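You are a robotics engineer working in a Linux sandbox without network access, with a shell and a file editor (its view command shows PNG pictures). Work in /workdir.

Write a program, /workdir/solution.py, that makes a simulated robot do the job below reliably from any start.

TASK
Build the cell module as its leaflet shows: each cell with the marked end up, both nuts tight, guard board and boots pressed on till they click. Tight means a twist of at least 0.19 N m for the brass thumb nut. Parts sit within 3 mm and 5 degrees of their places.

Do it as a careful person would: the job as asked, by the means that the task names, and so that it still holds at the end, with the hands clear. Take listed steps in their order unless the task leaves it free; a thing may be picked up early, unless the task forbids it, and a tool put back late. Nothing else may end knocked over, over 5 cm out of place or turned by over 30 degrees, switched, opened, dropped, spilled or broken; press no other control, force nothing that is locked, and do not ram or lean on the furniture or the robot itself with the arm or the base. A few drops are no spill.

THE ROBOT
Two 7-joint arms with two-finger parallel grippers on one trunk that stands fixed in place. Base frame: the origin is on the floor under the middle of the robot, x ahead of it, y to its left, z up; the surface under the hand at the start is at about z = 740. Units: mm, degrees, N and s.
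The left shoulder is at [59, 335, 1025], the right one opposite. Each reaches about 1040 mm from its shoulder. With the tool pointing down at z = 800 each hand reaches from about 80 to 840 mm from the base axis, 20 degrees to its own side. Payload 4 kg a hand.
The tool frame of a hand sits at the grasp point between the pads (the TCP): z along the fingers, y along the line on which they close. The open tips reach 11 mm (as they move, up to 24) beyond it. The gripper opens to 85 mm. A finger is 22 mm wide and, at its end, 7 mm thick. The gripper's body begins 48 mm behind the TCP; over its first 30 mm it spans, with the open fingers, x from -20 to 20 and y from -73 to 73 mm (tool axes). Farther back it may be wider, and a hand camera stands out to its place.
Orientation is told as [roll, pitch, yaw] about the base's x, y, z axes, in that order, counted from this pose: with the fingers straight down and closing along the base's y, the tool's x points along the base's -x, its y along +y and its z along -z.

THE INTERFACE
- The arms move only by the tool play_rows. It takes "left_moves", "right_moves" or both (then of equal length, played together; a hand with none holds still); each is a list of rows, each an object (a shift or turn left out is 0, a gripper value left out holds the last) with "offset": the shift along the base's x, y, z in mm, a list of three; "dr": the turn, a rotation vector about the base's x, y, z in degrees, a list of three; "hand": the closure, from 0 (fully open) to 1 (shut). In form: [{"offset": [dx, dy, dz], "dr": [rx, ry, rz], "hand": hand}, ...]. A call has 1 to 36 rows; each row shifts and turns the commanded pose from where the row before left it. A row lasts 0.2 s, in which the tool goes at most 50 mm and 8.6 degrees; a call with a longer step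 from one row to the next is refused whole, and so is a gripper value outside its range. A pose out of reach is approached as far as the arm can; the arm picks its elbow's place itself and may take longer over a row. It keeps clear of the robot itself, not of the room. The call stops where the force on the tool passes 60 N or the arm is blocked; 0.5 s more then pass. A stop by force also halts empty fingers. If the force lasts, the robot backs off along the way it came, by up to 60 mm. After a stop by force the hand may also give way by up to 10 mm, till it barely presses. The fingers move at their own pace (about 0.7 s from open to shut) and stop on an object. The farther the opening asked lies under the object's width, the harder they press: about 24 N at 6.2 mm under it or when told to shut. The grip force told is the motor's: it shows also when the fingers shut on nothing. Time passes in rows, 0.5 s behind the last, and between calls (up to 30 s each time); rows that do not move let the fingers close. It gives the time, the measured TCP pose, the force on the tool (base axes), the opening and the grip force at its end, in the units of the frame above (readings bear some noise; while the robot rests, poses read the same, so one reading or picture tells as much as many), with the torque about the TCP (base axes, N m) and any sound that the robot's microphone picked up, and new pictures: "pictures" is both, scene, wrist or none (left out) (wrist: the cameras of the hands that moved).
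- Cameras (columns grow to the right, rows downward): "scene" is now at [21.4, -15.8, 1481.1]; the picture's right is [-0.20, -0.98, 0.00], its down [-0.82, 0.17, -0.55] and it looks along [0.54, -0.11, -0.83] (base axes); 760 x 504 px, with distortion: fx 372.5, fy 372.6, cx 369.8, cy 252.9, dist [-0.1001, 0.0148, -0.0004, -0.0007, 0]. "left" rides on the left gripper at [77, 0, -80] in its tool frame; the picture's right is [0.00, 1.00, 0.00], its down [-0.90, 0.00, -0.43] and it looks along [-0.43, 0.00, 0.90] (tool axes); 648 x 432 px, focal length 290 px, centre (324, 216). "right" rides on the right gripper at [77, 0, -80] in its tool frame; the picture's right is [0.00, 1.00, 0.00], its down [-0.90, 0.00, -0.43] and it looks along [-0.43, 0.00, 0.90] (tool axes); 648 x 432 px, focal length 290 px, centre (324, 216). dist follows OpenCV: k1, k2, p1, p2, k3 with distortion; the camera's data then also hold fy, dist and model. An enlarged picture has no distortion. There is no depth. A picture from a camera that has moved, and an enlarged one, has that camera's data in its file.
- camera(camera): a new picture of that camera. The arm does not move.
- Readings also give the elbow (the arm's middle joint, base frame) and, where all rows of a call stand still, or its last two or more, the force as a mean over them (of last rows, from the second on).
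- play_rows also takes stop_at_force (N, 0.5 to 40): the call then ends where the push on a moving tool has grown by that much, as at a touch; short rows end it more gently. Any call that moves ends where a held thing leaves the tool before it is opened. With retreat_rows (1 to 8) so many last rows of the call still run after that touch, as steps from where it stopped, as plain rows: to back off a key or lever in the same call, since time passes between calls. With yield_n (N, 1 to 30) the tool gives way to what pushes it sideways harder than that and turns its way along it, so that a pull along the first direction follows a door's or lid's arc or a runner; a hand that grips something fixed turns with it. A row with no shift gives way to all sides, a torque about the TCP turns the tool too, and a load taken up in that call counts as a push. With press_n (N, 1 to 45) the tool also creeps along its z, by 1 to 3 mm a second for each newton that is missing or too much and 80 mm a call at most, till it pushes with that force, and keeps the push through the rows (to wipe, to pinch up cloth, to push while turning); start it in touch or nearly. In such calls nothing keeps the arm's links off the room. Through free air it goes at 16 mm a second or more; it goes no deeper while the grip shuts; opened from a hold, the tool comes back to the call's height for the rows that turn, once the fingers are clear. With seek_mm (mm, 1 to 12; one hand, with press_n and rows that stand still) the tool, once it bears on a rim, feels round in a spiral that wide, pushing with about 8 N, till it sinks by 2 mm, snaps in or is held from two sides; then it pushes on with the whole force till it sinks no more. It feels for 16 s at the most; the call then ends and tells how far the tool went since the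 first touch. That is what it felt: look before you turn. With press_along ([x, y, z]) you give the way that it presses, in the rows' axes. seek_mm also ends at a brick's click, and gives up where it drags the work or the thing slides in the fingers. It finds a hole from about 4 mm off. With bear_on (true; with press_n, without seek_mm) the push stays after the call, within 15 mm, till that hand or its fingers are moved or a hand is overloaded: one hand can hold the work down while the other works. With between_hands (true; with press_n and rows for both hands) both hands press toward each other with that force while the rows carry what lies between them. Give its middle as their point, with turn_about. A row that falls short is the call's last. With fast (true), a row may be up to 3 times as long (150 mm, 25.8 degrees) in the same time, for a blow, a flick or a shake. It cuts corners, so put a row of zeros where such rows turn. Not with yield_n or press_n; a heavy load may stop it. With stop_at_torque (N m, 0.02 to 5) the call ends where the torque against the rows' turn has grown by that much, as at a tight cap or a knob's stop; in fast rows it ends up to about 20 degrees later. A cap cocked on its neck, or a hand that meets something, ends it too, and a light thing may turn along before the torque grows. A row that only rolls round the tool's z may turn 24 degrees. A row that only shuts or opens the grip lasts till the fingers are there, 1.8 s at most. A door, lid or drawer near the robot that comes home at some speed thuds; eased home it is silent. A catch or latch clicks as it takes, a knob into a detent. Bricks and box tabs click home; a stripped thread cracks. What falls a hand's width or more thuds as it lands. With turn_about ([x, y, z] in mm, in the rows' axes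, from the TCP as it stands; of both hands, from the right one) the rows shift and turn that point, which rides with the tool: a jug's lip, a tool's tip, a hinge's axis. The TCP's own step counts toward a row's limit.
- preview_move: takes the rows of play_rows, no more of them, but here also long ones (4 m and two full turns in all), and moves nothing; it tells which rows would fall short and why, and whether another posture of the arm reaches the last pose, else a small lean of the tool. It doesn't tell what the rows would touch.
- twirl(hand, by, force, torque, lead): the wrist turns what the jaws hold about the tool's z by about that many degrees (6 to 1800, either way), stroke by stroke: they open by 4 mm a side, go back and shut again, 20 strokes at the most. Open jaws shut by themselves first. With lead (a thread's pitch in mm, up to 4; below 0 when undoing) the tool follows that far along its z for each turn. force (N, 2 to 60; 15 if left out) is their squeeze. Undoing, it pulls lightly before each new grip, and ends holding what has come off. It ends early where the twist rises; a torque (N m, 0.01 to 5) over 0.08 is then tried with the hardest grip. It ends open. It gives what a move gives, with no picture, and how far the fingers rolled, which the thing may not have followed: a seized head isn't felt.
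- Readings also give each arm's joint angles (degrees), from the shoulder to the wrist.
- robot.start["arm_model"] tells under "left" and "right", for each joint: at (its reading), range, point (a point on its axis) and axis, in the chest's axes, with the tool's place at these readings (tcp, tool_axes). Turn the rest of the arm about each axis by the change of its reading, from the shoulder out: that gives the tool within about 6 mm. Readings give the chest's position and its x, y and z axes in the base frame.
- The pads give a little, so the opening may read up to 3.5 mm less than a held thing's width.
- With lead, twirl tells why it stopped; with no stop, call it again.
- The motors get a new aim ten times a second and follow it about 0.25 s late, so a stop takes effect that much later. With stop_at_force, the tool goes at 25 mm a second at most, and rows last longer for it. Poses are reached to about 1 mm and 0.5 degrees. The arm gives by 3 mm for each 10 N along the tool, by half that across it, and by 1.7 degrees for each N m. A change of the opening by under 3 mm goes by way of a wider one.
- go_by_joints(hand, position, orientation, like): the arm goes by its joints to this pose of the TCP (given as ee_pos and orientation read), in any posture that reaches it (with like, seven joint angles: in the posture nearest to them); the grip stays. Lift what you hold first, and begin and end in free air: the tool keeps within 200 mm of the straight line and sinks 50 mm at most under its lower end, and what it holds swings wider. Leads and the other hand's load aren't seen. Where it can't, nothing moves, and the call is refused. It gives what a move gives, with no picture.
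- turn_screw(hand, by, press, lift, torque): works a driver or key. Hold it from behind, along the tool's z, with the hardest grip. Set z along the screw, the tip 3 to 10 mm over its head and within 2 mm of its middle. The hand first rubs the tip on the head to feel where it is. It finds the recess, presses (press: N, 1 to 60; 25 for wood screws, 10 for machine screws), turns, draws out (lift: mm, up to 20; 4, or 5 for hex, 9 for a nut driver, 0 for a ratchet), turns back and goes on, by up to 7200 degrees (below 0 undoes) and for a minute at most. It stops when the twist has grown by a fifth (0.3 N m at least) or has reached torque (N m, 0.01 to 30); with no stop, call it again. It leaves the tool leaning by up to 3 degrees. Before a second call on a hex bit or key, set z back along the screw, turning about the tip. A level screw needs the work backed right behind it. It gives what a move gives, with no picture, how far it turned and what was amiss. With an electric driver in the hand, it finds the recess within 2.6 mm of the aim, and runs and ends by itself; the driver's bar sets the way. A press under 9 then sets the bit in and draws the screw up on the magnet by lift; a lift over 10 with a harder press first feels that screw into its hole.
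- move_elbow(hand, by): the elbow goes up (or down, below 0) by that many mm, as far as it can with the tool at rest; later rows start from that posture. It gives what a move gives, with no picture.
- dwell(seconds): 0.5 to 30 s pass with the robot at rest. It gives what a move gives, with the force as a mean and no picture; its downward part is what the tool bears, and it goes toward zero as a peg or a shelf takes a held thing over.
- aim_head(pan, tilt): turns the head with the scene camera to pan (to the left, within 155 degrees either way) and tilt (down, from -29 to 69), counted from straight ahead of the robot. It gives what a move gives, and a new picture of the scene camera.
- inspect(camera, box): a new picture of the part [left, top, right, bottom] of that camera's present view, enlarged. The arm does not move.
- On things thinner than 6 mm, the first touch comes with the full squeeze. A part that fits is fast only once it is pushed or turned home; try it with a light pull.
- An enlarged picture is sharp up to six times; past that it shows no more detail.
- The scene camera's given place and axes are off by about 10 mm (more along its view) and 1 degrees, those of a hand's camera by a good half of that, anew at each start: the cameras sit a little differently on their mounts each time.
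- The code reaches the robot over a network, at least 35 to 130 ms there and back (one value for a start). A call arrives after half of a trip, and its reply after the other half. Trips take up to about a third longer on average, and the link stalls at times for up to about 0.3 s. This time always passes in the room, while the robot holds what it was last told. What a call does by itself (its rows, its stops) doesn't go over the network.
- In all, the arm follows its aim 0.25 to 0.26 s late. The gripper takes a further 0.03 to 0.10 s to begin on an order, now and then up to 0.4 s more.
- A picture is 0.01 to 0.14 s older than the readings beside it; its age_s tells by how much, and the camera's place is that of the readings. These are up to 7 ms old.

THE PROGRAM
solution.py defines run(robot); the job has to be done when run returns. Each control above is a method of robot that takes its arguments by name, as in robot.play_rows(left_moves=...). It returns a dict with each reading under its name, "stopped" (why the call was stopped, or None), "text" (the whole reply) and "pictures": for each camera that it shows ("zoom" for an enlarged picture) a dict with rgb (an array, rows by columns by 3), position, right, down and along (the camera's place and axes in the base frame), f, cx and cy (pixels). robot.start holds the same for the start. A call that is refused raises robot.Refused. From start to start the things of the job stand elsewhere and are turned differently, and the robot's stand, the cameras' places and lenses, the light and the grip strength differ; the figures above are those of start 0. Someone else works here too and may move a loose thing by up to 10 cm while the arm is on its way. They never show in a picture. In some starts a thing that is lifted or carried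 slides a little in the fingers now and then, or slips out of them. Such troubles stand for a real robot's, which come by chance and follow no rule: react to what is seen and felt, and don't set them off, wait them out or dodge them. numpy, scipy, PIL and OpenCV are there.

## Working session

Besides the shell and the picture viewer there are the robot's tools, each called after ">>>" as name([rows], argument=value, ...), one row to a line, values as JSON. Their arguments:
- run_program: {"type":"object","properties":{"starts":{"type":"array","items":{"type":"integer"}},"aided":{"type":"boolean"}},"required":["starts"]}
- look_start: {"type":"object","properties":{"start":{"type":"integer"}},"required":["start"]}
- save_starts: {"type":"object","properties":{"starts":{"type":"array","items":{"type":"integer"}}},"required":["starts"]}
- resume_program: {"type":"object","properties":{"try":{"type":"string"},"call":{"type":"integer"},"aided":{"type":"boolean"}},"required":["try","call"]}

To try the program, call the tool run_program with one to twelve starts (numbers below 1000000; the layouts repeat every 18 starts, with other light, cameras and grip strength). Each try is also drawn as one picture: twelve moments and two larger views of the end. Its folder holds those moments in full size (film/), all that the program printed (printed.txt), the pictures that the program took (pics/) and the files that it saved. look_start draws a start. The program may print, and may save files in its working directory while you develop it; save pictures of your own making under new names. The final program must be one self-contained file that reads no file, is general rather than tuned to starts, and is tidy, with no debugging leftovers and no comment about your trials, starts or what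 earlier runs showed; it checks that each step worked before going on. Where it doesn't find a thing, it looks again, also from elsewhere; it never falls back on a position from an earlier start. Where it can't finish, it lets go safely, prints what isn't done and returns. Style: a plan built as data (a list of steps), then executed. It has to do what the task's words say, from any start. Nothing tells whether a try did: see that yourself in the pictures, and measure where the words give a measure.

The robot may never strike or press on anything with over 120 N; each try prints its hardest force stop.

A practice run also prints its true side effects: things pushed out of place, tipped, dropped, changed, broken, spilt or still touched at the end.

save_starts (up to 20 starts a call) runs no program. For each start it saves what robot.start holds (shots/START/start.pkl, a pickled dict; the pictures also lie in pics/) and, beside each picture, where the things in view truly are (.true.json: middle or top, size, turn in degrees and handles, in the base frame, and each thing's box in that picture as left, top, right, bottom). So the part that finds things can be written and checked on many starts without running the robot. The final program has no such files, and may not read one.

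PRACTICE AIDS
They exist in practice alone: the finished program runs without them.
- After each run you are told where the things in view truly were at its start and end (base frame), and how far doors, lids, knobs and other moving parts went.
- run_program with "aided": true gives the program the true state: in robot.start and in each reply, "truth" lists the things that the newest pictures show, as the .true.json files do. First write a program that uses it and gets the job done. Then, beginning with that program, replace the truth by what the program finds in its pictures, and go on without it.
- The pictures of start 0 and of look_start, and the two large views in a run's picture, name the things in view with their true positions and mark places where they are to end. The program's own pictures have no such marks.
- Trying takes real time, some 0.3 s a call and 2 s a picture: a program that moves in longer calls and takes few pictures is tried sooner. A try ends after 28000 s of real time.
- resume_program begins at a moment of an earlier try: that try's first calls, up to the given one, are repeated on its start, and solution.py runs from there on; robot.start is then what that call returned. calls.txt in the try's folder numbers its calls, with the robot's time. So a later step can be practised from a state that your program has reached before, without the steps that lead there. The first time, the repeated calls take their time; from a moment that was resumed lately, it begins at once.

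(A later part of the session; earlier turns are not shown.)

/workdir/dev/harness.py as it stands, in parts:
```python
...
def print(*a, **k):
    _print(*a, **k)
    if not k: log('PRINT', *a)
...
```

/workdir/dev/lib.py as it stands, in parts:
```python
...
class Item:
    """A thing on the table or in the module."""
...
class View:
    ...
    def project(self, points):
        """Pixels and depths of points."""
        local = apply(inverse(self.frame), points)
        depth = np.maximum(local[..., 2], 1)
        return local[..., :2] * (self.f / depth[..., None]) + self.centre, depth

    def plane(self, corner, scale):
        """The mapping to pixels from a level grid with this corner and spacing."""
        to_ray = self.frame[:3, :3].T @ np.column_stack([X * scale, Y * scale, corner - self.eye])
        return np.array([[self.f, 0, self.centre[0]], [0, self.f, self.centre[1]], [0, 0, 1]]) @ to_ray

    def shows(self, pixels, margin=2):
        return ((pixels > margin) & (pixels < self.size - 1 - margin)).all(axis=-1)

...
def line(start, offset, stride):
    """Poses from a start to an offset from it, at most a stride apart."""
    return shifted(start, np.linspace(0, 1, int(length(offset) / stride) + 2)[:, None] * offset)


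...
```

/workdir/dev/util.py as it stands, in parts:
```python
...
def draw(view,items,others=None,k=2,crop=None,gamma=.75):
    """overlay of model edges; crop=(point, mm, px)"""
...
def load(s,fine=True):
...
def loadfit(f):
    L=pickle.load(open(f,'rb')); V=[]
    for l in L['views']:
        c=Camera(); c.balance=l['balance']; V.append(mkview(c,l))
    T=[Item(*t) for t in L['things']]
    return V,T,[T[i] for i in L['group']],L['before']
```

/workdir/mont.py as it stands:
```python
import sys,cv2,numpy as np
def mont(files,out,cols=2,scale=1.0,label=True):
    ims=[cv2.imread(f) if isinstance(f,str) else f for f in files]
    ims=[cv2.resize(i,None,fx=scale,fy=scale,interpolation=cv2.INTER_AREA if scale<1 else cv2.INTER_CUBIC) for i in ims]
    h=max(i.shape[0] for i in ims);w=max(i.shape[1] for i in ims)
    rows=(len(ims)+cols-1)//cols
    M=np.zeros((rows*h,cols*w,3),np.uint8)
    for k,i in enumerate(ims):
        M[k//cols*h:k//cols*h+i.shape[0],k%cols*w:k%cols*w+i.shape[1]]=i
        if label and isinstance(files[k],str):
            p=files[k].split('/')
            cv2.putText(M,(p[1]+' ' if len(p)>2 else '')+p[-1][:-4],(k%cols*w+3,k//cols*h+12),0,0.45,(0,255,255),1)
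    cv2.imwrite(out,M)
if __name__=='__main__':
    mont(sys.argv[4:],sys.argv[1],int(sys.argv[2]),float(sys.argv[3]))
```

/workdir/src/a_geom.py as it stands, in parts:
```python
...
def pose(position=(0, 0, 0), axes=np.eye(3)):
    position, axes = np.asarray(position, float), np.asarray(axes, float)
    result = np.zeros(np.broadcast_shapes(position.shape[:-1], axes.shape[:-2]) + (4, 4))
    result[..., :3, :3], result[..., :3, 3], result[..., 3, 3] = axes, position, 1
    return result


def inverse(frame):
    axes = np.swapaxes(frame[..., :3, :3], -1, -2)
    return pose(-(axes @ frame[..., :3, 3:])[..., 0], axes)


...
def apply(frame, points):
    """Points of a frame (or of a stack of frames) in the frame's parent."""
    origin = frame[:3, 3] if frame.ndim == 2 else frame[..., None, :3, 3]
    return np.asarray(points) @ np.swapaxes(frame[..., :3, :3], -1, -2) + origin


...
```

```bash
cd /workdir && cat > /tmp/j.py <<'E'
import re,glob,numpy as np
np.set_printoptions(suppress=True,linewidth=200)
for f in sorted(glob.glob('/workdir/runs/021*/out.txt')):
    J=[];step=-1
    for l in open(f):
        if l.startswith('STEP'): step=int(l.split()[1])
        m=re.search(r'#(\d+) t\d+ (\w) .*\[((?:-?\d+\. ?){7})\]',l)
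        if m: J.append([int(m[1]),step,m[2]=='r',*map(float,m[3].split())])
    J=np.array(J).astype(int); q=J[:,3:]
    print(f[-10:-8],len(J),'min',q.min(0),'max',q.max(0))
    odd=J[(abs(q[:,0])>90)|(abs(q[:,2])>100)|(abs(q[:,4])>80)|(q[:,5]<25)]
    for o in odd[:3]: print('    ',o)
E
python /tmp/j.py; N=8 W=210 ./sm 021 | grep -v "END\|FINAL\|seek_mm"
```

```text
37 82 min [-45   8 -30  33 -56  35 -95] max [ 66  65  46 122  43 102 151]
38 7 min [ -34  -55   -9   74    2   54 -118] max [175  10 137 109  67 104 116]
     [  1  -1   0  96 -34  85  90  34  93  81]
     [  10   -1    0  159  -25  137   91   20   54 -118]
     [ 12  -1   0 164 -55  93  74  67  85  92]
42 142 min [-169  -70 -150   21  -72   40 -106] max [ 74  78  42 130  61 104 163]
     [517  15   1 -95 -26 -62 130 -41  76   8]
     [ 518   15    1 -130  -41  -70  126  -46   99  -56]
     [ 521   15    1 -121  -30  -99  109  -33   88    3]
43 92 min [ -71    9  -92   28  -62   37 -107] max [ 82  74  72 112  61 101 133]
45 80 min [ -79    9  -80   34  -35   44 -117] max [ 49  67  23 116  62 104 122]
46 107 min [ -78    9 -134   16 -122 -118 -175] max [ 72  74  32 145  53 103 176]
     [518  18   0  59  21  -2 129 -72 -22 -85]
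     [ 519   18    0   72   42  -14  137  -70  -58 -175]
     [ 531   19    0   19   55  -86  145  -85  -95 -104]
48 554 min [-176  -68 -172   32 -107   33 -120] max [ 83  64  64 131  69 115 176]
     [ 760    8    1  -82   46 -106  119   59   86   64]
     [ 762    8    1  -77   45 -104   87   44  102   70]
     [ 801    8    1  -77   46 -106   88   46  103   68]
50 105 min [-53 -11 -60  23 -59  28 -91] max [ 76  73  63 136  55 107 175]
51 92 min [ -62    9  -70   30  -33   43 -107] max [ 57  69  33 117  56  98 119]
52 90 min [ -64    9  -83   33  -62   42 -107] max [ 65  71  41 120  59 104 132]
67 109 min [ -68    8  -67   21  -39   32 -106] max [ 94  73  73 119  72 101 162]
     [505  18   0  94  44  11 119  72  45  26]
71 114 min [ -48    9  -55   20  -36   33 -106] max [ 64  73  35 111  70 104 136]
== 021_start37
19: PRINT The module is built.
== 021_start38
: PRINT Stopped: the left arm fell short by 95 mm (out of reach). Not done: temperature sensor, cell with + up, cell with + up, cell with + up, cell with + up, cell with - up, cell with - up, cell with - up, ce
: CRASH Traceback (most recent call last):
== 021_start42
12: PRINT bus plate: the plate slipped out of the fingers
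12: STOCK 349 10 gone [plate[555. -90. 869.]10] new [plate[635. -84. 757.]0] missing [] 
== 021_start43
19: PRINT black boot: the black boot sits askew in the fingers
19: STOCK 475 5 gone [] new [] missing [] 
19: PRINT The module is built.
== 021_start45
19: PRINT The module is built.
== 021_start46
: STOCK 73 5 gone [] new [] missing [] 
14: PRINT clamp cover: the cover slipped out of the fingers
14: STOCK 387 5 gone [] new [] missing [] 
18:   #493 t1323 r 36 [-313.6 179.9 30.1] F [-1. 0.9 0.8] w8.2 L[-129.6 -11.1 134.1][6.9 13.5 -120.6] [27. 36. 9. 82. -8. 66. 9.] STOP stopped in row 16 (right hand): the held thing left the tool; the commanded
== 021_start48
: STOCK 70 5 gone [] new [] missing [] 
5:   #184 t405 l 21 [-149.3 -314.3 30.7] F [0. 0.2 -0.4] w12.0 L[172.6 82.2 192.][-1. 0.2 57.1] [1. 48. -54. 71. 38. 78. 34.] STOP stopped in row 10 (left hand): the held thing left the tool; the commanded pose
5: PRINT cell with - up: the cell slipped out of the fingers
5: STOCK 213 10 gone [cell[555. 83. 905.]176] new [] missing [cell] 
5: STOCK 238 10 gone [] new [] missing [cell] 
5: STOCK 276 18 gone [] new [] missing [cell] 
5: STOCK 299 10 gone [] new [] missing [cell] 
== 021_start50
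: STOCK 68 5 gone [] new [] missing [] 
: STOCK 81 5 gone [] new [] missing [] 
4: PRINT cell with + up: the left hand has met something
4: STOCK 186 5 gone [] new [] missing [] 
19: PRINT The module is built.
== 021_start51
18: PRINT red boot: the red boot is not seen in its seat
18: STOCK 509 10 gone [] new [] missing [] 
19: PRINT The module is built.
== 021_start52
18: PRINT red boot: the red boot is not seen in its seat
18: STOCK 496 10 gone [] new [] missing [] 
19: PRINT The module is built.
== 021_start67
: STOCK 69 5 gone [] new [] missing [] 
: STOCK 80 5 gone [] new [] missing [] 
18: PRINT red boot: the red boot is no longer where it was
18: STOCK 483 5 gone [] new [] missing [] 
19: PRINT The module is built.
== 021_start71
0: PRINT temperature sensor: the sensor slipped out of the fingers
0: STOCK 90 10 gone [sensor[507. -39. 847.]7] new [sensor[574. 1. 752.]91] missing [] 
17:   #487 t1322 r 30 [-259. 110.9 119.2] F [-1.1 0.7 0.4] w21.3 L[85.8 104.8 117.7][1. -1.7 -86.7] [24. 47. 2. 62. -0. 69. -2.] STOP stopped in row 17 (right hand): the held thing left the tool; the commanded 
17: PRINT guard board: the board slipped out of the fingers
17: STOCK 514 10 gone [board[629. -89. 869.]3] new [board[678. -119. 755.]30] missing [] 
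19: PRINT The module is built.
```

```bash
cd /workdir && N=60 W=170 ./sm 021_start48 | grep -v "gone \[\] new \[\] missing \[cell\]"; cat dev/sv.py; cat > /tmp/f.py <<'E'
import sys; sys.path[:0]=['/workdir/dev']
from util import *
ims=[]
for f in ('0213','0276'):
    V,T,G,b=loadfit(f'/workdir/runs/021_start48/stock{f}.pkl')
    p=np.array([608,281,750.])
    for v in V:
        if v.shows(v.project(p)[0]): ims.append(draw(v,[t for t in T if t.kind in('mat','shirts')],T,crop=(p,200,300)))
print(len(ims))
ims=ims[:15]
while len(ims)%5: ims.append(0*ims[0])
cv2.imwrite('/tmp/a.png',np.vstack([np.hstack(ims[i:i+5]) for i in range(0,len(ims),5)]))
E
python /tmp/f.py
```

```text
== 021_start48
: STOCK 70 5 gone [] new [] missing [] 
4:   #169 t378 r 6 [-0.4 -0.2 -0.] {press_n: 12, seek_mm: 3} F [-0.6 -0.2 6.3] w20.6 L[14.5 18.8 10.7][-1.6 0.4 0.1] STOP stopped in row 6 (right hand): it sank and bears
5:   #184 t405 l 21 [-149.3 -314.3 30.7] F [0. 0.2 -0.4] w12.0 L[172.6 82.2 192.][-1. 0.2 57.1] [1. 48. -54. 71. 38. 78. 34.] STOP stopped in row 10 (left hand): the held
5: PRINT cell with - up: the cell slipped out of the fingers
5: STOCK 213 10 gone [cell[555. 83. 905.]176] new [] missing [cell] 
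8: PRINT cell with - up: no cell is in sight
8: PRINT cell with - up: no cell is in sight
8: PRINT cell with - up: no cell is in sight
from util import *
# sv.py kind size files: crops round a thing in stock views
ims=[]
for f in sys.argv[3:]:
    V,T,G,info=loadfit(f)
    t=T[info['suspect']] if sys.argv[1]=='-' else [t for t in T if t.kind==sys.argv[1] and t not in G][0]
    V=[v for v in V if v.shows(v.project(t.centre)[0],20)]
    ims+=[draw(v,[t]+[b for b in T if b.kind=='bin'],T,crop=(t.centre,float(sys.argv[2]),300),gamma=.7) for v in V[:5]]
mont(ims,'/tmp/a.png',5,1)
14
```

View /tmp/a.png

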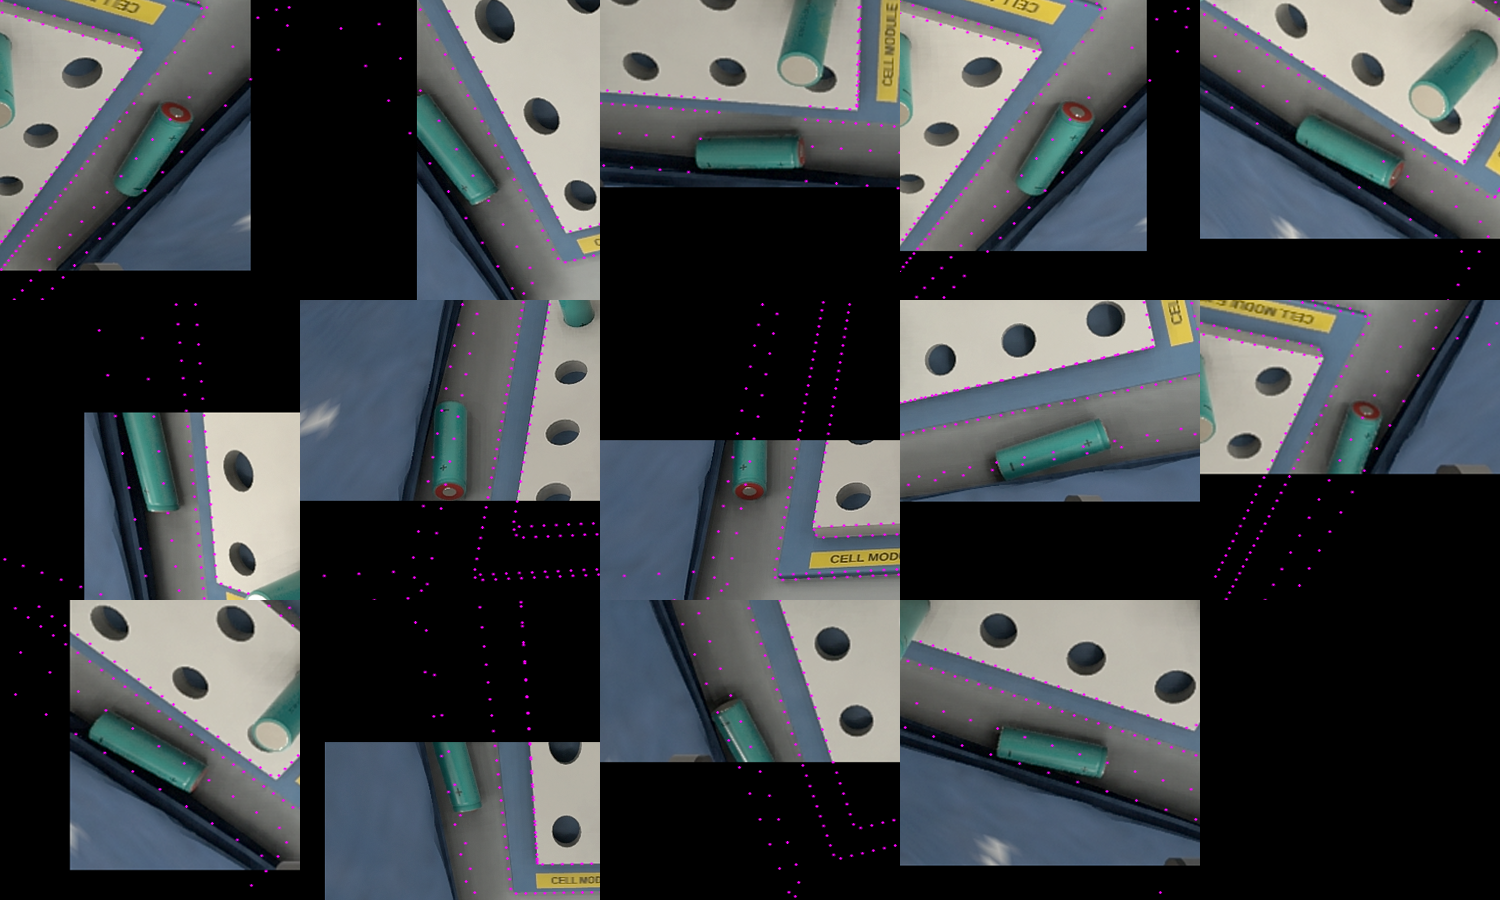

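```bash
cd /workdir && cat > /tmp/f.py <<'E'
import sys; sys.path[:0]=['/workdir/dev']
from util import *
ims=[]
for d in sorted(glob.glob('/workdir/runs/02[01]*')):
    if not os.path.exists(d+'/state00.pkl'): continue
    T=[Item(*t) for t in pickle.load(open(d+'/state00.pkl','rb'))['things']]
    K={t.kind:t for t in T}
    def rel(k): p=inverse(K['mat'].pose)@K[k].pose; return np.array([*p[:2,3],np.degrees(np.arctan2(p[1,0],p[0,0]))]).round(0)
    print(d[-2:],int(d[-2:])%18,K['mat'].pose[:2,3].round(),rel('shirts'),rel('bin'),rel('leaflet'))
    if d[-2:] in ('48','37','42','45','50','71'):
        V,_,G,b=loadfit(sorted(glob.glob(d+'/stock*.pkl'))[0])
        c=K['mat'].pose[:3,3]+[-330,230,0]; c[2]=765
        S=[]
        for v in V:
            H=v.plane(c,1.3); im=cv2.warpPerspective(v.rgb,H,(500,330),flags=cv2.INTER_LINEAR|cv2.WARP_INVERSE_MAP).astype(np.float32)*v.camera.balance*170
            m=cv2.warpPerspective(np.ones(v.rgb.shape[:2],np.uint8),H,(500,330),flags=cv2.WARP_INVERSE_MAP)
            im[m==0]=np.nan; S.append(im)
        im=np.nan_to_num(np.nanmedian(S,axis=0)).clip(0,255).astype(np.uint8)[:,:,::-1].copy()
        for p in apply(K['shirts'].pose,K['shirts'].model.hull): cv2.circle(im,tuple(((p-c)[:2]/1.3).astype(int).tolist()),1,(255,0,255),-1)
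        ims.append(im)
mont(ims,'/tmp/a.png',3,1)
E
python /tmp/f.py 2>/dev/null
```

```text
36 0 [625. -38.] [ -3. 470.   1.] [   0. -563.    0.] [232. -76.  -2.]
39 3 [ 627. -148.] [  0. 466.   0.] [  -2. -561.    0.] [ 245. -106.   -3.]
40 4 [ 675. -138.] [ -1. 469.   1.] [  -0. -563.   -0.] [ 255. -196.    1.]
41 5 [675. -39.] [ -1. 471.   0.] [   0. -564.    0.] [274. -88.  -0.]
44 8 [675.  11.] [ -0. 469.   0.] [   0. -564.   -0.] [ 240. -203.   -2.]
47 11 [675.  11.] [ -2. 471.   1.] [   0. -564.    0.] [ 245. -187.   -6.]
49 13 [625.  12.] [ -2. 468.   0.] [  -0. -564.    0.] [ 264. -160.    3.]
53 17 [725. -39.] [ -4. 468.   2.] [   1. -564.    0.] [238. -82.   2.]
37 1 [671.   1.] [  3. 470.   0.] [  11. -562.    0.] [ 276. -125.    0.]
42 6 [625. -89.] [ -3. 469.   1.] [   2. -564.    0.] [ 283. -105.    6.]
43 7 [624. -38.] [ -3. 470.   1.] [   1. -564.    0.] [ 283. -211.    4.]
45 9 [682. -41.] [  1. 466.  -0.] [  -7. -561.   -0.] [269. -63.   6.]
46 10 [628. -43.] [  1. 466.  -2.] [  -2. -560.    0.] [ 273. -152.    8.]
48 12 [675. -38.] [ -3. 468.   1.] [   1. -564.    0.] [ 252. -172.    5.]
50 14 [625.  62.] [ -1. 469.   0.] [  -0. -564.   -0.] [ 261. -160.    1.]
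51 15 [675.  11.] [ -3. 470.   1.] [   0. -564.    0.] [ 277. -134.   -2.]
52 16 [625. -38.] [ -7. 469.   1.] [   1. -564.    0.] [ 274. -146.    9.]
67 13 [625.  12.] [ -2. 469.   1.] [   2. -564.    0.] [ 264. -160.    3.]
71 17 [725. -39.] [ -4. 470.   1.] [   0. -564.    0.] [238. -83.   2.]
```

View /tmp/a.png

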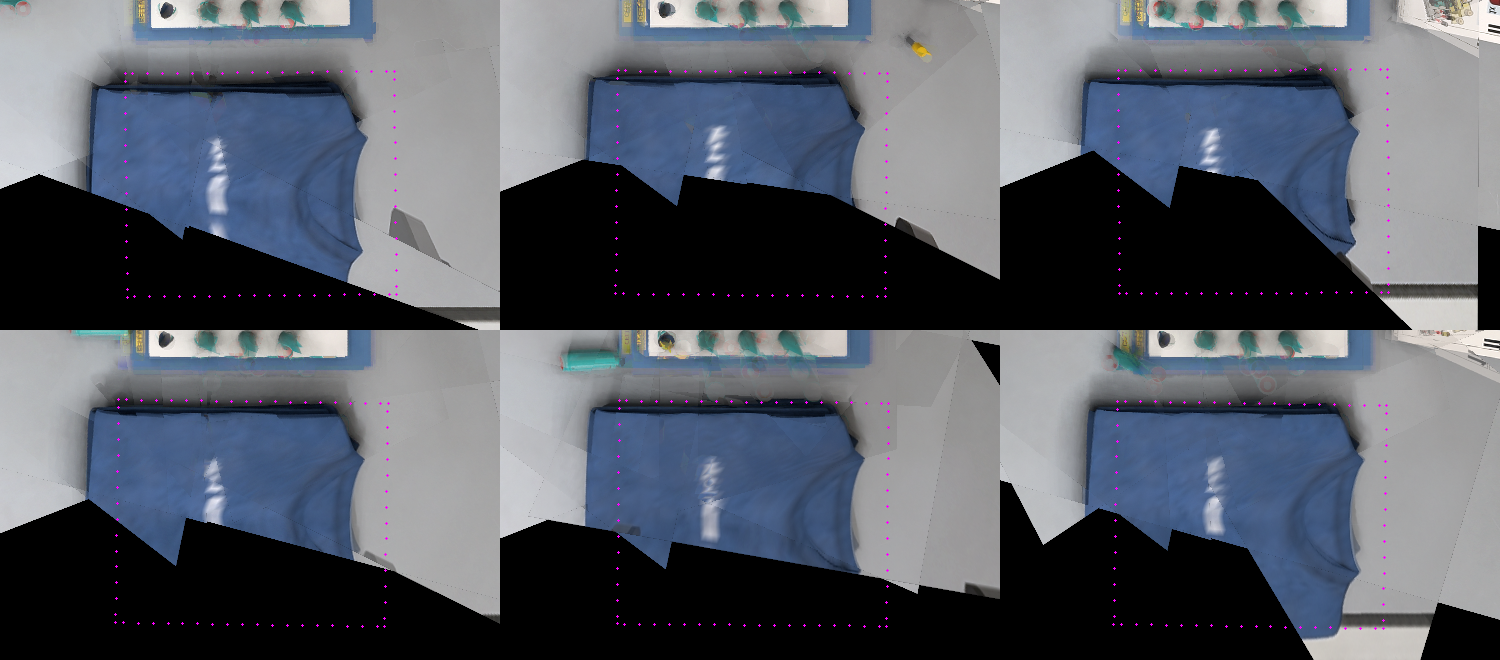

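```bash
cd /workdir && cat > /tmp/f.py <<'E'
import sys; sys.path[:0]=['/workdir/dev']
from util import *
d='/workdir/runs/021_start48'
T=[Item(*t) for t in pickle.load(open(d+'/state00.pkl','rb'))['things']]; K={t.kind:t for t in T}; m=K['mat'].pose[:3,3]*[1,1,0]
V=[]
for f in sorted(glob.glob(d+'/stock*.pkl'))[2:17]:
    W=loadfit(f)[0]; V+=[v for v in W if v.shows(v.project(m+[-40,420,770])[0],10)]
print(len(V))
def stack(c,sc,size):
    S=[]
    for v in V:
        H=v.plane(c,sc); im=cv2.warpPerspective(v.rgb,H,size,flags=cv2.INTER_LINEAR|cv2.WARP_INVERSE_MAP).astype(np.float32)*v.camera.balance*170
        mm=cv2.warpPerspective(np.ones(v.rgb.shape[:2],np.uint8),H,size,flags=cv2.WARP_INVERSE_MAP); im[mm==0]=np.nan; S.append(im)
    return np.array(S)
for z in range(755,800,4):
    S=stack(m+[-80,380,z],1,(60,100))[...,0]; print(z,np.nanmean(np.abs(S-np.nanmedian(S,0))).round(2),end='; ')
ims=[]
for z in (772,):
    c=m+[-280,260,z]; im=np.nan_to_num(np.nanmedian(stack(c,1,(480,420)),0)).clip(0,255).astype(np.uint8)[:,:,::-1].copy()
    im=cv2.resize(im,None,fx=2,fy=2)
    for x in range(-250,200,50): cv2.putText(im,str(x),((x+280)*2,12),0,.4,(0,0,255)); cv2.line(im,((x+280)*2,0),((x+280)*2,840),(0,0,255),1)
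    for y in range(300,680,50): cv2.putText(im,str(y),(0,(y-260)*2),0,.4,(0,0,255)); cv2.line(im,(0,(y-260)*2),(960,(y-260)*2),(0,0,255),1)
cv2.imwrite('/tmp/a.png',im)
E
(ulimit -v 3000000; python /tmp/f.py 2>/dev/null)
```

```text
11
755 22.42; 759 20.21; 763 17.15; 767 13.3; 771 8.94; 775 5.94; 779 11.71; 783 16.54; 787 19.92; 791 21.57; 795 21.57; 799 20.7; 
```

View /tmp/a.png

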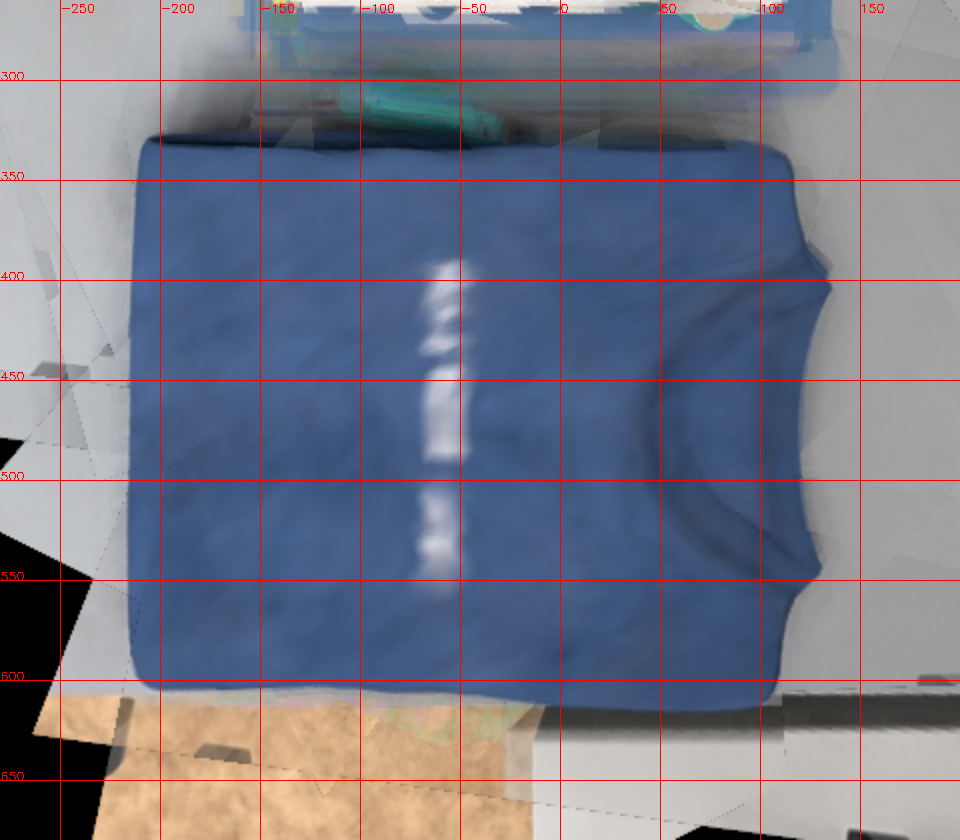

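```bash
cd /workdir && for s in 42:"met something" 42:"not seen on" 43:askew 50:"met something" 51:"not seen" 52:"not seen" 67:"no longer"; do echo "== $s"; grep -B7 -m1 "${s#*:}" runs/021_start${s%%:*}/out.txt | grep -v "module edges" | cut -c1-165; done; grep "new \[cell" runs/021_start48/out.txt | cut -c1-150; grep -h FINAL runs/021*/out.txt | cut -c1-150
```

```text
== 42:met something
STEP 14 clamp cover
MOVE cover[739. -235. 764.]1 4r w54 d11.0 6/6 to [508. -59. 820.]
  #387 t848 r 29 [222.3 -205. -68.6] F [0.1 0. -0.6] w64.4 [7. 60. 5. 46. -10. 72. -106.] 
  fit74 grip cover at [739. -235.1 763.7] moved [-0.02 -0.13 0.01] [0. -0. 0.13] agree [0.73 0.79 166.]
  #389 t850 r 6 [1.1 1.1 -27.9] {stop_at_force: 6} F [0. 0. 0.8] w64.4 
  #390 t852 r 6 [-0.2 -0.8 -28.4] {stop_at_force: 6} F [-0.9 -0.6 1.5] w64.4 STOP stopped in row 6 (right hand): the force on the tool changed by as much as was aske
  #391 t854 r 3 [-1.5 -0.6 -10.2] {stop_at_force: 6} F [-0.4 -0.9 0.9] w64.4 STOP stopped in row 3 (right hand): the force on the tool changed by as much as was aske
PRINT clamp cover: the right hand has met something
== 42:not seen on
  #433 t939 r 3 [-0.4 -0.1 -4.5] F [0.1 -0.3 -0.6] w25.0 L[-72.6 -0.5 114.1][0.1 -0.1 0.3] 
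  #434 t941 r 4 [0. 0. 0.] {press_n: 8} F [-0.7 -0.6 4.5] w24.7 L[-72.1 -0.9 107.3][0. -0. 0.3] 
  #435 t942 r 4 [0. 0. 0.] {press_n: 6} F [-0.8 -1. 6.1] w24.7 L[-72. -1.2 107.2][0.1 -0.1 0.3] 
  #436 t965 r twirl {by: 540, torque: 0.27, lead: 1.0} F [-0. -0.3 -0.1] w0.1 STOP the grip shut on nothing {fingers rolled: 210.0, strokes: 2}
  fit84 fit_module base at [508.3 -58.4 801.2] moved [-0.08 0.2 -0.01] [0.01 0.01 -0.11] agree [0.64 0.75 341.]
  fit85 watch nut at [492.1 -128.6 861.2] moved [-0.01 -0. 1.15] [0. -0. 0.] agree [0 0 0]
PRINT thumb nut: the nut is not seen on its post
== 43:askew
  fit116 grip black boot at [663.3 -298.9 755.8] moved [0.14 -0.11 0.] [0. -0. 0.] agree [0.59 0.98 50.]
  #451 t1211 r 6 [2. 0.1 -26.2] {stop_at_force: 6} F [0.2 0.7 0.1] w28.5 
  #452 t1213 r 6 [-0.9 -0.4 -28.5] {stop_at_force: 6} F [0.1 0.2 0.5] w28.5 
  #453 t1214 r 3 [0. 0. 0.] F [0. 0.1 0.5] w18.0 
  #454 t1216 r 5 [0. 0. 25.] F [0. 0.1 0.] w18.0 L[-339.7 -141.6 15.4][-0.5 -2.5 -26.3] 
  #455 t1220 r 15 [-174.1 202.2 36.6] F [0.1 0.2 -0.5] w18.0 L[-99.9 -25.9 59.8][0. -0.1 0.2] [-2. 44. -39. 95. 21. 49. 84.] 
  fit117 measure_load black boot at [487.6 -96.4 816.1] moved [0.44 -0.49 -0.35] [0.11 0.03 0.05] agree [0.4 0.4 68.]
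PRINT black boot: the black boot sits askew in the fingers
== 50:met something
  #169 t420 l 6 [0. 0. 60.] F [-0.1 -0. 0.6] w25.5 
MOVE cell[416. 222. 750.]90 32l w21 d6.0 48/42 to [445. 60. 756.]
  #170 t430 l 36 [-0.6 61.9 -6.] F [0.2 -0.2 -0.1] w30.8 [-17. 44. 11. 118. -58. 63. -15.] 
  fit25 grip cell at [418.6 223.6 750.5] moved [2.38 1.14 0.] [0. -0. -0.2] agree [0.69 0.96 126.]
  #172 t432 l 6 [0.6 0.5 -26.7] {stop_at_force: 6} F [-0.4 0.1 0.3] w30.8 
  #173 t433 l 6 [0.3 0.2 -26.5] {stop_at_force: 6} F [-0.1 -0.2 -0.6] w30.8 STOP stopped in row 4 (left hand): the force on the tool changed by as much as was asked;
  #174 t434 l 4 [0.4 0.5 -18.1] {stop_at_force: 6} F [0.5 -1.7 0.5] w30.8 STOP stopped in row 2 (left hand): the force on the tool changed by as much as was asked; t
PRINT cell with + up: the left hand has met something
== 51:not seen
  #478 t1182 r 4 [-0.5 -0.1 0.] {press_n: 6} F [-1.5 0.9 5.6] w17.7 L[100.9 -25.9 16.3][0.4 0. 0.] 
  #479 t1182 r 1 [-0.3 0.2 1.1] F [-0.6 -0.7 1.9] w17.7 
  #480 t1184 r 3 [0. 0. 0.] F [-0.1 -0.2 0.4] w23.4 
  #481 t1186 r 6 [0. -0. 60.] F [-0.4 -0.6 0.5] w23.4 
  fit116 fit_module base at [575.9 10. 801.9] moved [0.02 0.24 -0.01] [0. -0. 0.03] agree [0.53 0.62 41.]
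  fit117 watch red boot at [549.6 -90.9 772.9] moved [0. 0. 0.] [0. 0. 0.] agree [0 0 0]
PRINT red boot: the red boot is not seen in its seat
== 52:not seen
  #467 t1198 r 4 [0. 0. 0.] {press_n: 6} F [-1.2 0.9 5.7] w17.7 L[100.5 -25.4 17.6][-0.2 -0.1 -0.1] 
  #468 t1199 r 1 [-0.2 0.2 1.1] F [0.1 -0.6 3.5] w17.7 
  #469 t1201 r 3 [0. 0. 0.] F [0.2 0.1 0.3] w23.0 
  #470 t1203 r 7 [-2. 0.4 60.] F [0.1 -0.1 0.2] w23.0 
  fit114 fit_module base at [445.6 0.9 799.5] moved [-0.22 -0.06 -0.01] [0. -0. 0.08] agree [0.34 0.58 40.]
  fit115 watch red boot at [512.7 -79.9 773.2] moved [0. 0. 0.] [0. 0. 0.] agree [0 0 0]
PRINT red boot: the red boot is not seen in its seat
== 67:no longer
  fit114 watch board at [440.5 -21.4 857.1] moved [-0.02 0.03 -0.26] [0.02 -0.02 0.06] agree [0.61 0.69 207.]
STATE 18 call 469 real 1603s cpu 128s
STEP 18 red boot
MOVE red boot[663. -298. 750.]79 97r w18 d6.0 7/6 to [408. -217. 749.]
  #470 t1270 r 23 [232.1 -273.3 -116.7] F [0.2 -0.1 -0.9] w28.2 [17. 58. 26. 58. -18. 73. -80.] 
  fit115 grip red boot at [663.1 -297.8 749.6] moved [0. 0. 0.] [0. 0. 0.] agree [0 0 0]
PRINT red boot: the red boot is no longer where it was
STOCK 1266 5 gone [] new [cell[772. -455. 863.]9] missing [] 
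FINAL nut[-72.6 -0.4 99.3] nut[71.5 -0.7 99.3] board[-1.1 -0.1 103.8] red boot[100.7 -26.1 15.5] black boot[-102.5 -24.9 13.7]
FINAL nut[-72.7 0.2 99.7] nut[71.5 0.6 99.5] board[-0.9 -0.1 104.1] red boot[100.6 -25.7 16.5] black boot[-101.3 -26.2 16.5]
FINAL nut[-72.6 -0.1 99.6] nut[71.5 -0.1 99.6] board[-0.7 -0.3 104.1] red boot[100.8 -26.1 15.8] black boot[-101.7 -25.5 15.8]
FINAL nut[-72.7 -0. 99.6] nut[71.2 0.9 99.7] board[-1.3 0.4 104.] red boot[100.8 -24.6 16.2] black boot[-101.7 -26. 16.]
FINAL cell[14.2 -21. 11.4] cell[14.6 21. 11.3] cell[-14.1 -21.4 81.5] cell[-13.7 21.1 81.4] cell[42.2 -21.6 81.6]
FINAL nut[-72.3 0.4 99.6] nut[72. 0.1 99.6] board[-0.1 0. 103.8] red boot[101. -25.7 16.4] black boot[-100.9 -25.4 17.1]
FINAL nut[-72.4 0.3 99.2] nut[72.1 -0.5 99.6] board[-0. -0.6 103.8] red boot[101.4 -26.9 16.5] black boot[-101.3 -25.9 16.]
FINAL nut[-72.4 0.3 99.9] nut[71.8 -0.2 99.9] board[-0.4 0.4 104.1] red boot[100.9 -26.4 16.4] black boot[-101.4 -26. 16.8]
FINAL nut[-72.6 -0.1 98.9] nut[71.6 -0.8 98.9] board[-0.1 -0.1 103.4] red boot[100.8 -26.9 15.7] black boot[-101.5 -25.8 14.9]
FINAL nut[-72.7 -0.4 99.3] nut[71.6 -0.1 99.7] board[-0.8 0.3 103.9] red boot[100.7 -25.5 15.7] black boot[-101.6 -25.5 16.1]
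```

```bash
cd /workdir && W=170 ./lg 021_start42 14 16 | grep -v "module edges\|w8[45]\.[0-9] \(\[.*\)\?$" | sed -n '7,14p;22,62p'; python mont.py /tmp/a.png 4 0.55 runs/021_start42/fit074.jpg runs/021_start42/fit085.jpg runs/021_start43/fit117.jpg runs/021_start50/fit025.jpg runs/021_start51/fit117.jpg runs/021_start52/fit115.jpg runs/021_start67/fit115.jpg runs/021_start42/fit082.jpg
```

```text
  #391 t854 r 3 [-1.5 -0.6 -10.2] {stop_at_force: 6} F [-0.4 -0.9 0.9] w64.4 STOP stopped in row 3 (right hand): the force on the tool changed by as much as was asked; th
PRINT clamp cover: the right hand has met something
  #392 t861 r 32 [-342.8 -268.7 294.] F [-0.4 -0. -0.1] w64.4 [-63. 14. -45. 88. 10. 83. 107.] 
  fit75 take_stock cover at [741.3 -238.1 760.8] moved [2.36 -3. -2.9] [-13.34 -7.06 -0.61] agree [0.06 0.03 1078.]
STOCK 403 5 gone [cover[741. -238. 761.]16] new [cover[708. -166. 764.]0] missing [] 
MOVE cover[708. -166. 764.]0 0r w54 d10.5 0/0 to [508. -59. 820.]
  #404 t893 r 10 [15.1 40.9 -137.6] F [0.2 -0.3 -0.5] w64.3 [7. 62. -20. 46. 17. 74. 56.] 
  fit76 grip cover at [708.2 -165.9 764.3] moved [-0.01 0.03 0.01] [-0. 0. 0.01] agree [0.81 0.79 156.]
  #413 t907 r 3 [-0.7 1.5 -6.5] F [0.1 0.1 -1.4] w54.1 L[0.9 -0. 120.][0.1 -0.2 0.1] 
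  #414 t908 r 3 [-0.3 -0.9 -6.] F [-0.2 0.1 -1.5] w54.1 L[-0.5 0.4 114.2][0.1 -0.2 0.1] 
  #415 t910 r 4 [0. 0. 0.] {press_n: 8} F [-0. 0. -1.3] w54.1 L[-0.5 0.6 100.6][0.1 -0.2 0.1] 
  #416 t912 r 8 [0. 0. 0.] {press_n: 8} F [0.1 0.1 -1.1] w54.1 L[-0. -0. 74.1][-0. -0.2 0.1] 
  #417 t913 r 4 [0. 0. 0.] {press_n: 6} F [-1.2 -0.8 4.5] w54.1 L[0.1 -0. 74.1][-0. -0.2 0.1] 
  #418 t914 r 1 [-0.2 -0.2 0.9] F [-0.4 0.4 3.6] w54.1 
  #419 t916 r 3 [0. 0. 0.] F [-0.1 -0.1 0.2] w59.5 
  #420 t918 r 6 [-0.2 -0.1 60.] F [-0.2 -0. 0.3] w59.5 
  fit79 fit_module base at [508.6 -58.6 801.2] moved [0.01 0.24 0.] [0. 0. -0.] agree [0.81 0.7 195.]
  fit80 watch cover at [508.6 -58.7 838.2] moved [0.09 -0.1 0.76] [0.06 -0.02 0.16] agree [0.75 0.79 154.]
STATE 15 call 421 real 1168s cpu 105s
STEP 15 thumb nut
MOVE nut[545. -374. 753.]3 4r w25 d7.5 3/0 to [492. -129. 852.]
  #422 t923 r 15 [37.6 -314.6 -83.3] F [0.1 0. -0.6] w35.0 [-17. 40. -21. 95. 22. 49. 72.] 
  fit81 grip nut at [545.5 -374.7 752.5] moved [0.61 -0.42 -0.] [0. -0. 0.] agree [0.65 0.8 77.]
  #424 t925 r 6 [-0.4 0.2 -26.7] {stop_at_force: 6} F [0.7 -0.8 0.5] w35.0 
  #425 t927 r 6 [0.9 -0.5 -29.4] {stop_at_force: 6} F [-0.1 1.2 0.7] w35.0 
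  #426 t928 r 1 [-1. 2. 0.8] {stop_at_force: 6} F [-0.2 -0.1 -0.5] w35.0 
  #427 t930 r 3 [0. 0. 0.] F [-0.2 -0. 0.1] w25.0 
  #428 t931 r 5 [0. 0. 25.] F [-0.1 -0.1 -0.2] w25.0 L[-298.4 -110.3 25.5][3. 0.6 61.] 
  #429 t936 r 16 [-53.6 243.8 119.8] F [0.1 0.2 -0.] w25.0 L[-70.6 1.8 146.6][-0.2 0.2 0.1] [18. 30. -11. 92. 6. 59. -4.] 
  fit82 measure_load nut at [488.5 -127.7 897.5] moved [-1.48 -0.81 -1.9] [0.77 -1.44 -0.01] agree [0.7 0.93 76.]
  fit83 fit_module base at [508.4 -58.6 801.2] moved [-0.24 0.04 0.] [0. 0. -0.15] agree [0.75 0.65 245.]
  #432 t938 r 4 [3.3 -0.5 -25.8] F [0.2 -0.2 -0.7] w25.0 L[-71.9 -0.3 118.5][0.1 -0.2 -0.2] 
  #433 t939 r 3 [-0.4 -0.1 -4.5] F [0.1 -0.3 -0.6] w25.0 L[-72.6 -0.5 114.1][0.1 -0.1 0.3] 
  #434 t941 r 4 [0. 0. 0.] {press_n: 8} F [-0.7 -0.6 4.5] w24.7 L[-72.1 -0.9 107.3][0. -0. 0.3] 
  #435 t942 r 4 [0. 0. 0.] {press_n: 6} F [-0.8 -1. 6.1] w24.7 L[-72. -1.2 107.2][0.1 -0.1 0.3] 
  #436 t965 r twirl {by: 540, torque: 0.27, lead: 1.0} F [-0. -0.3 -0.1] w0.1 STOP the grip shut on nothing {fingers rolled: 210.0, strokes: 2}
  fit84 fit_module base at [508.3 -58.4 801.2] moved [-0.08 0.2 -0.01] [0.01 0.01 -0.11] agree [0.64 0.75 341.]
  fit85 watch nut at [492.1 -128.6 861.2] moved [-0.01 -0. 1.15] [0. -0. 0.] agree [0 0 0]
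PRINT thumb nut: the nut is not seen on its post
  #438 t970 r 18 [-97. -376.6 204.8] F [-0.2 -0.3 0.3] w0.1 [-71. 17. -57. 88. 14. 83. 103.] 
  fit86 fit_module base at [508.4 -58.4 801.6] moved [0.1 -0.03 0.41] [0.1 0.34 0.11] agree [0.7 0.87 1342.]
  fit87 take_stock nut at [491.7 -132.2 859.7] moved [-0.38 -3.52 -1.5] [-11.53 -10.87 0.17] agree [0.08 0.11 391.]
STOCK 450 5 gone [nut[492. -132. 860.]16] new [] missing [nut] 
  fit88 fit_module base at [508.4 -58.4 801.5] moved [0.05 -0.05 -0.14] [-0.15 -0.12 -0.09] agree [0.7 0.92 2911.]
STOCK 475 10 gone [] new [] missing [nut] 
  fit89 fit_module base at [508.5 -58.5 801.8] moved [0.03 -0.08 0.27] [0.04 -0.07 0.02] agree [0.68 0.89 2938.]
STOCK 514 18 gone [] new [nut[292. -204. 747.]2] missing [] 
  fit90 take_stock nut at [291.6 -203.9 746.8] moved [0.08 0.04 -0.31] [-2.48 -1.36 33.22] agree [0.73 0.82 387.]
STOCK 526 5 gone [] new [] missing [] 
```

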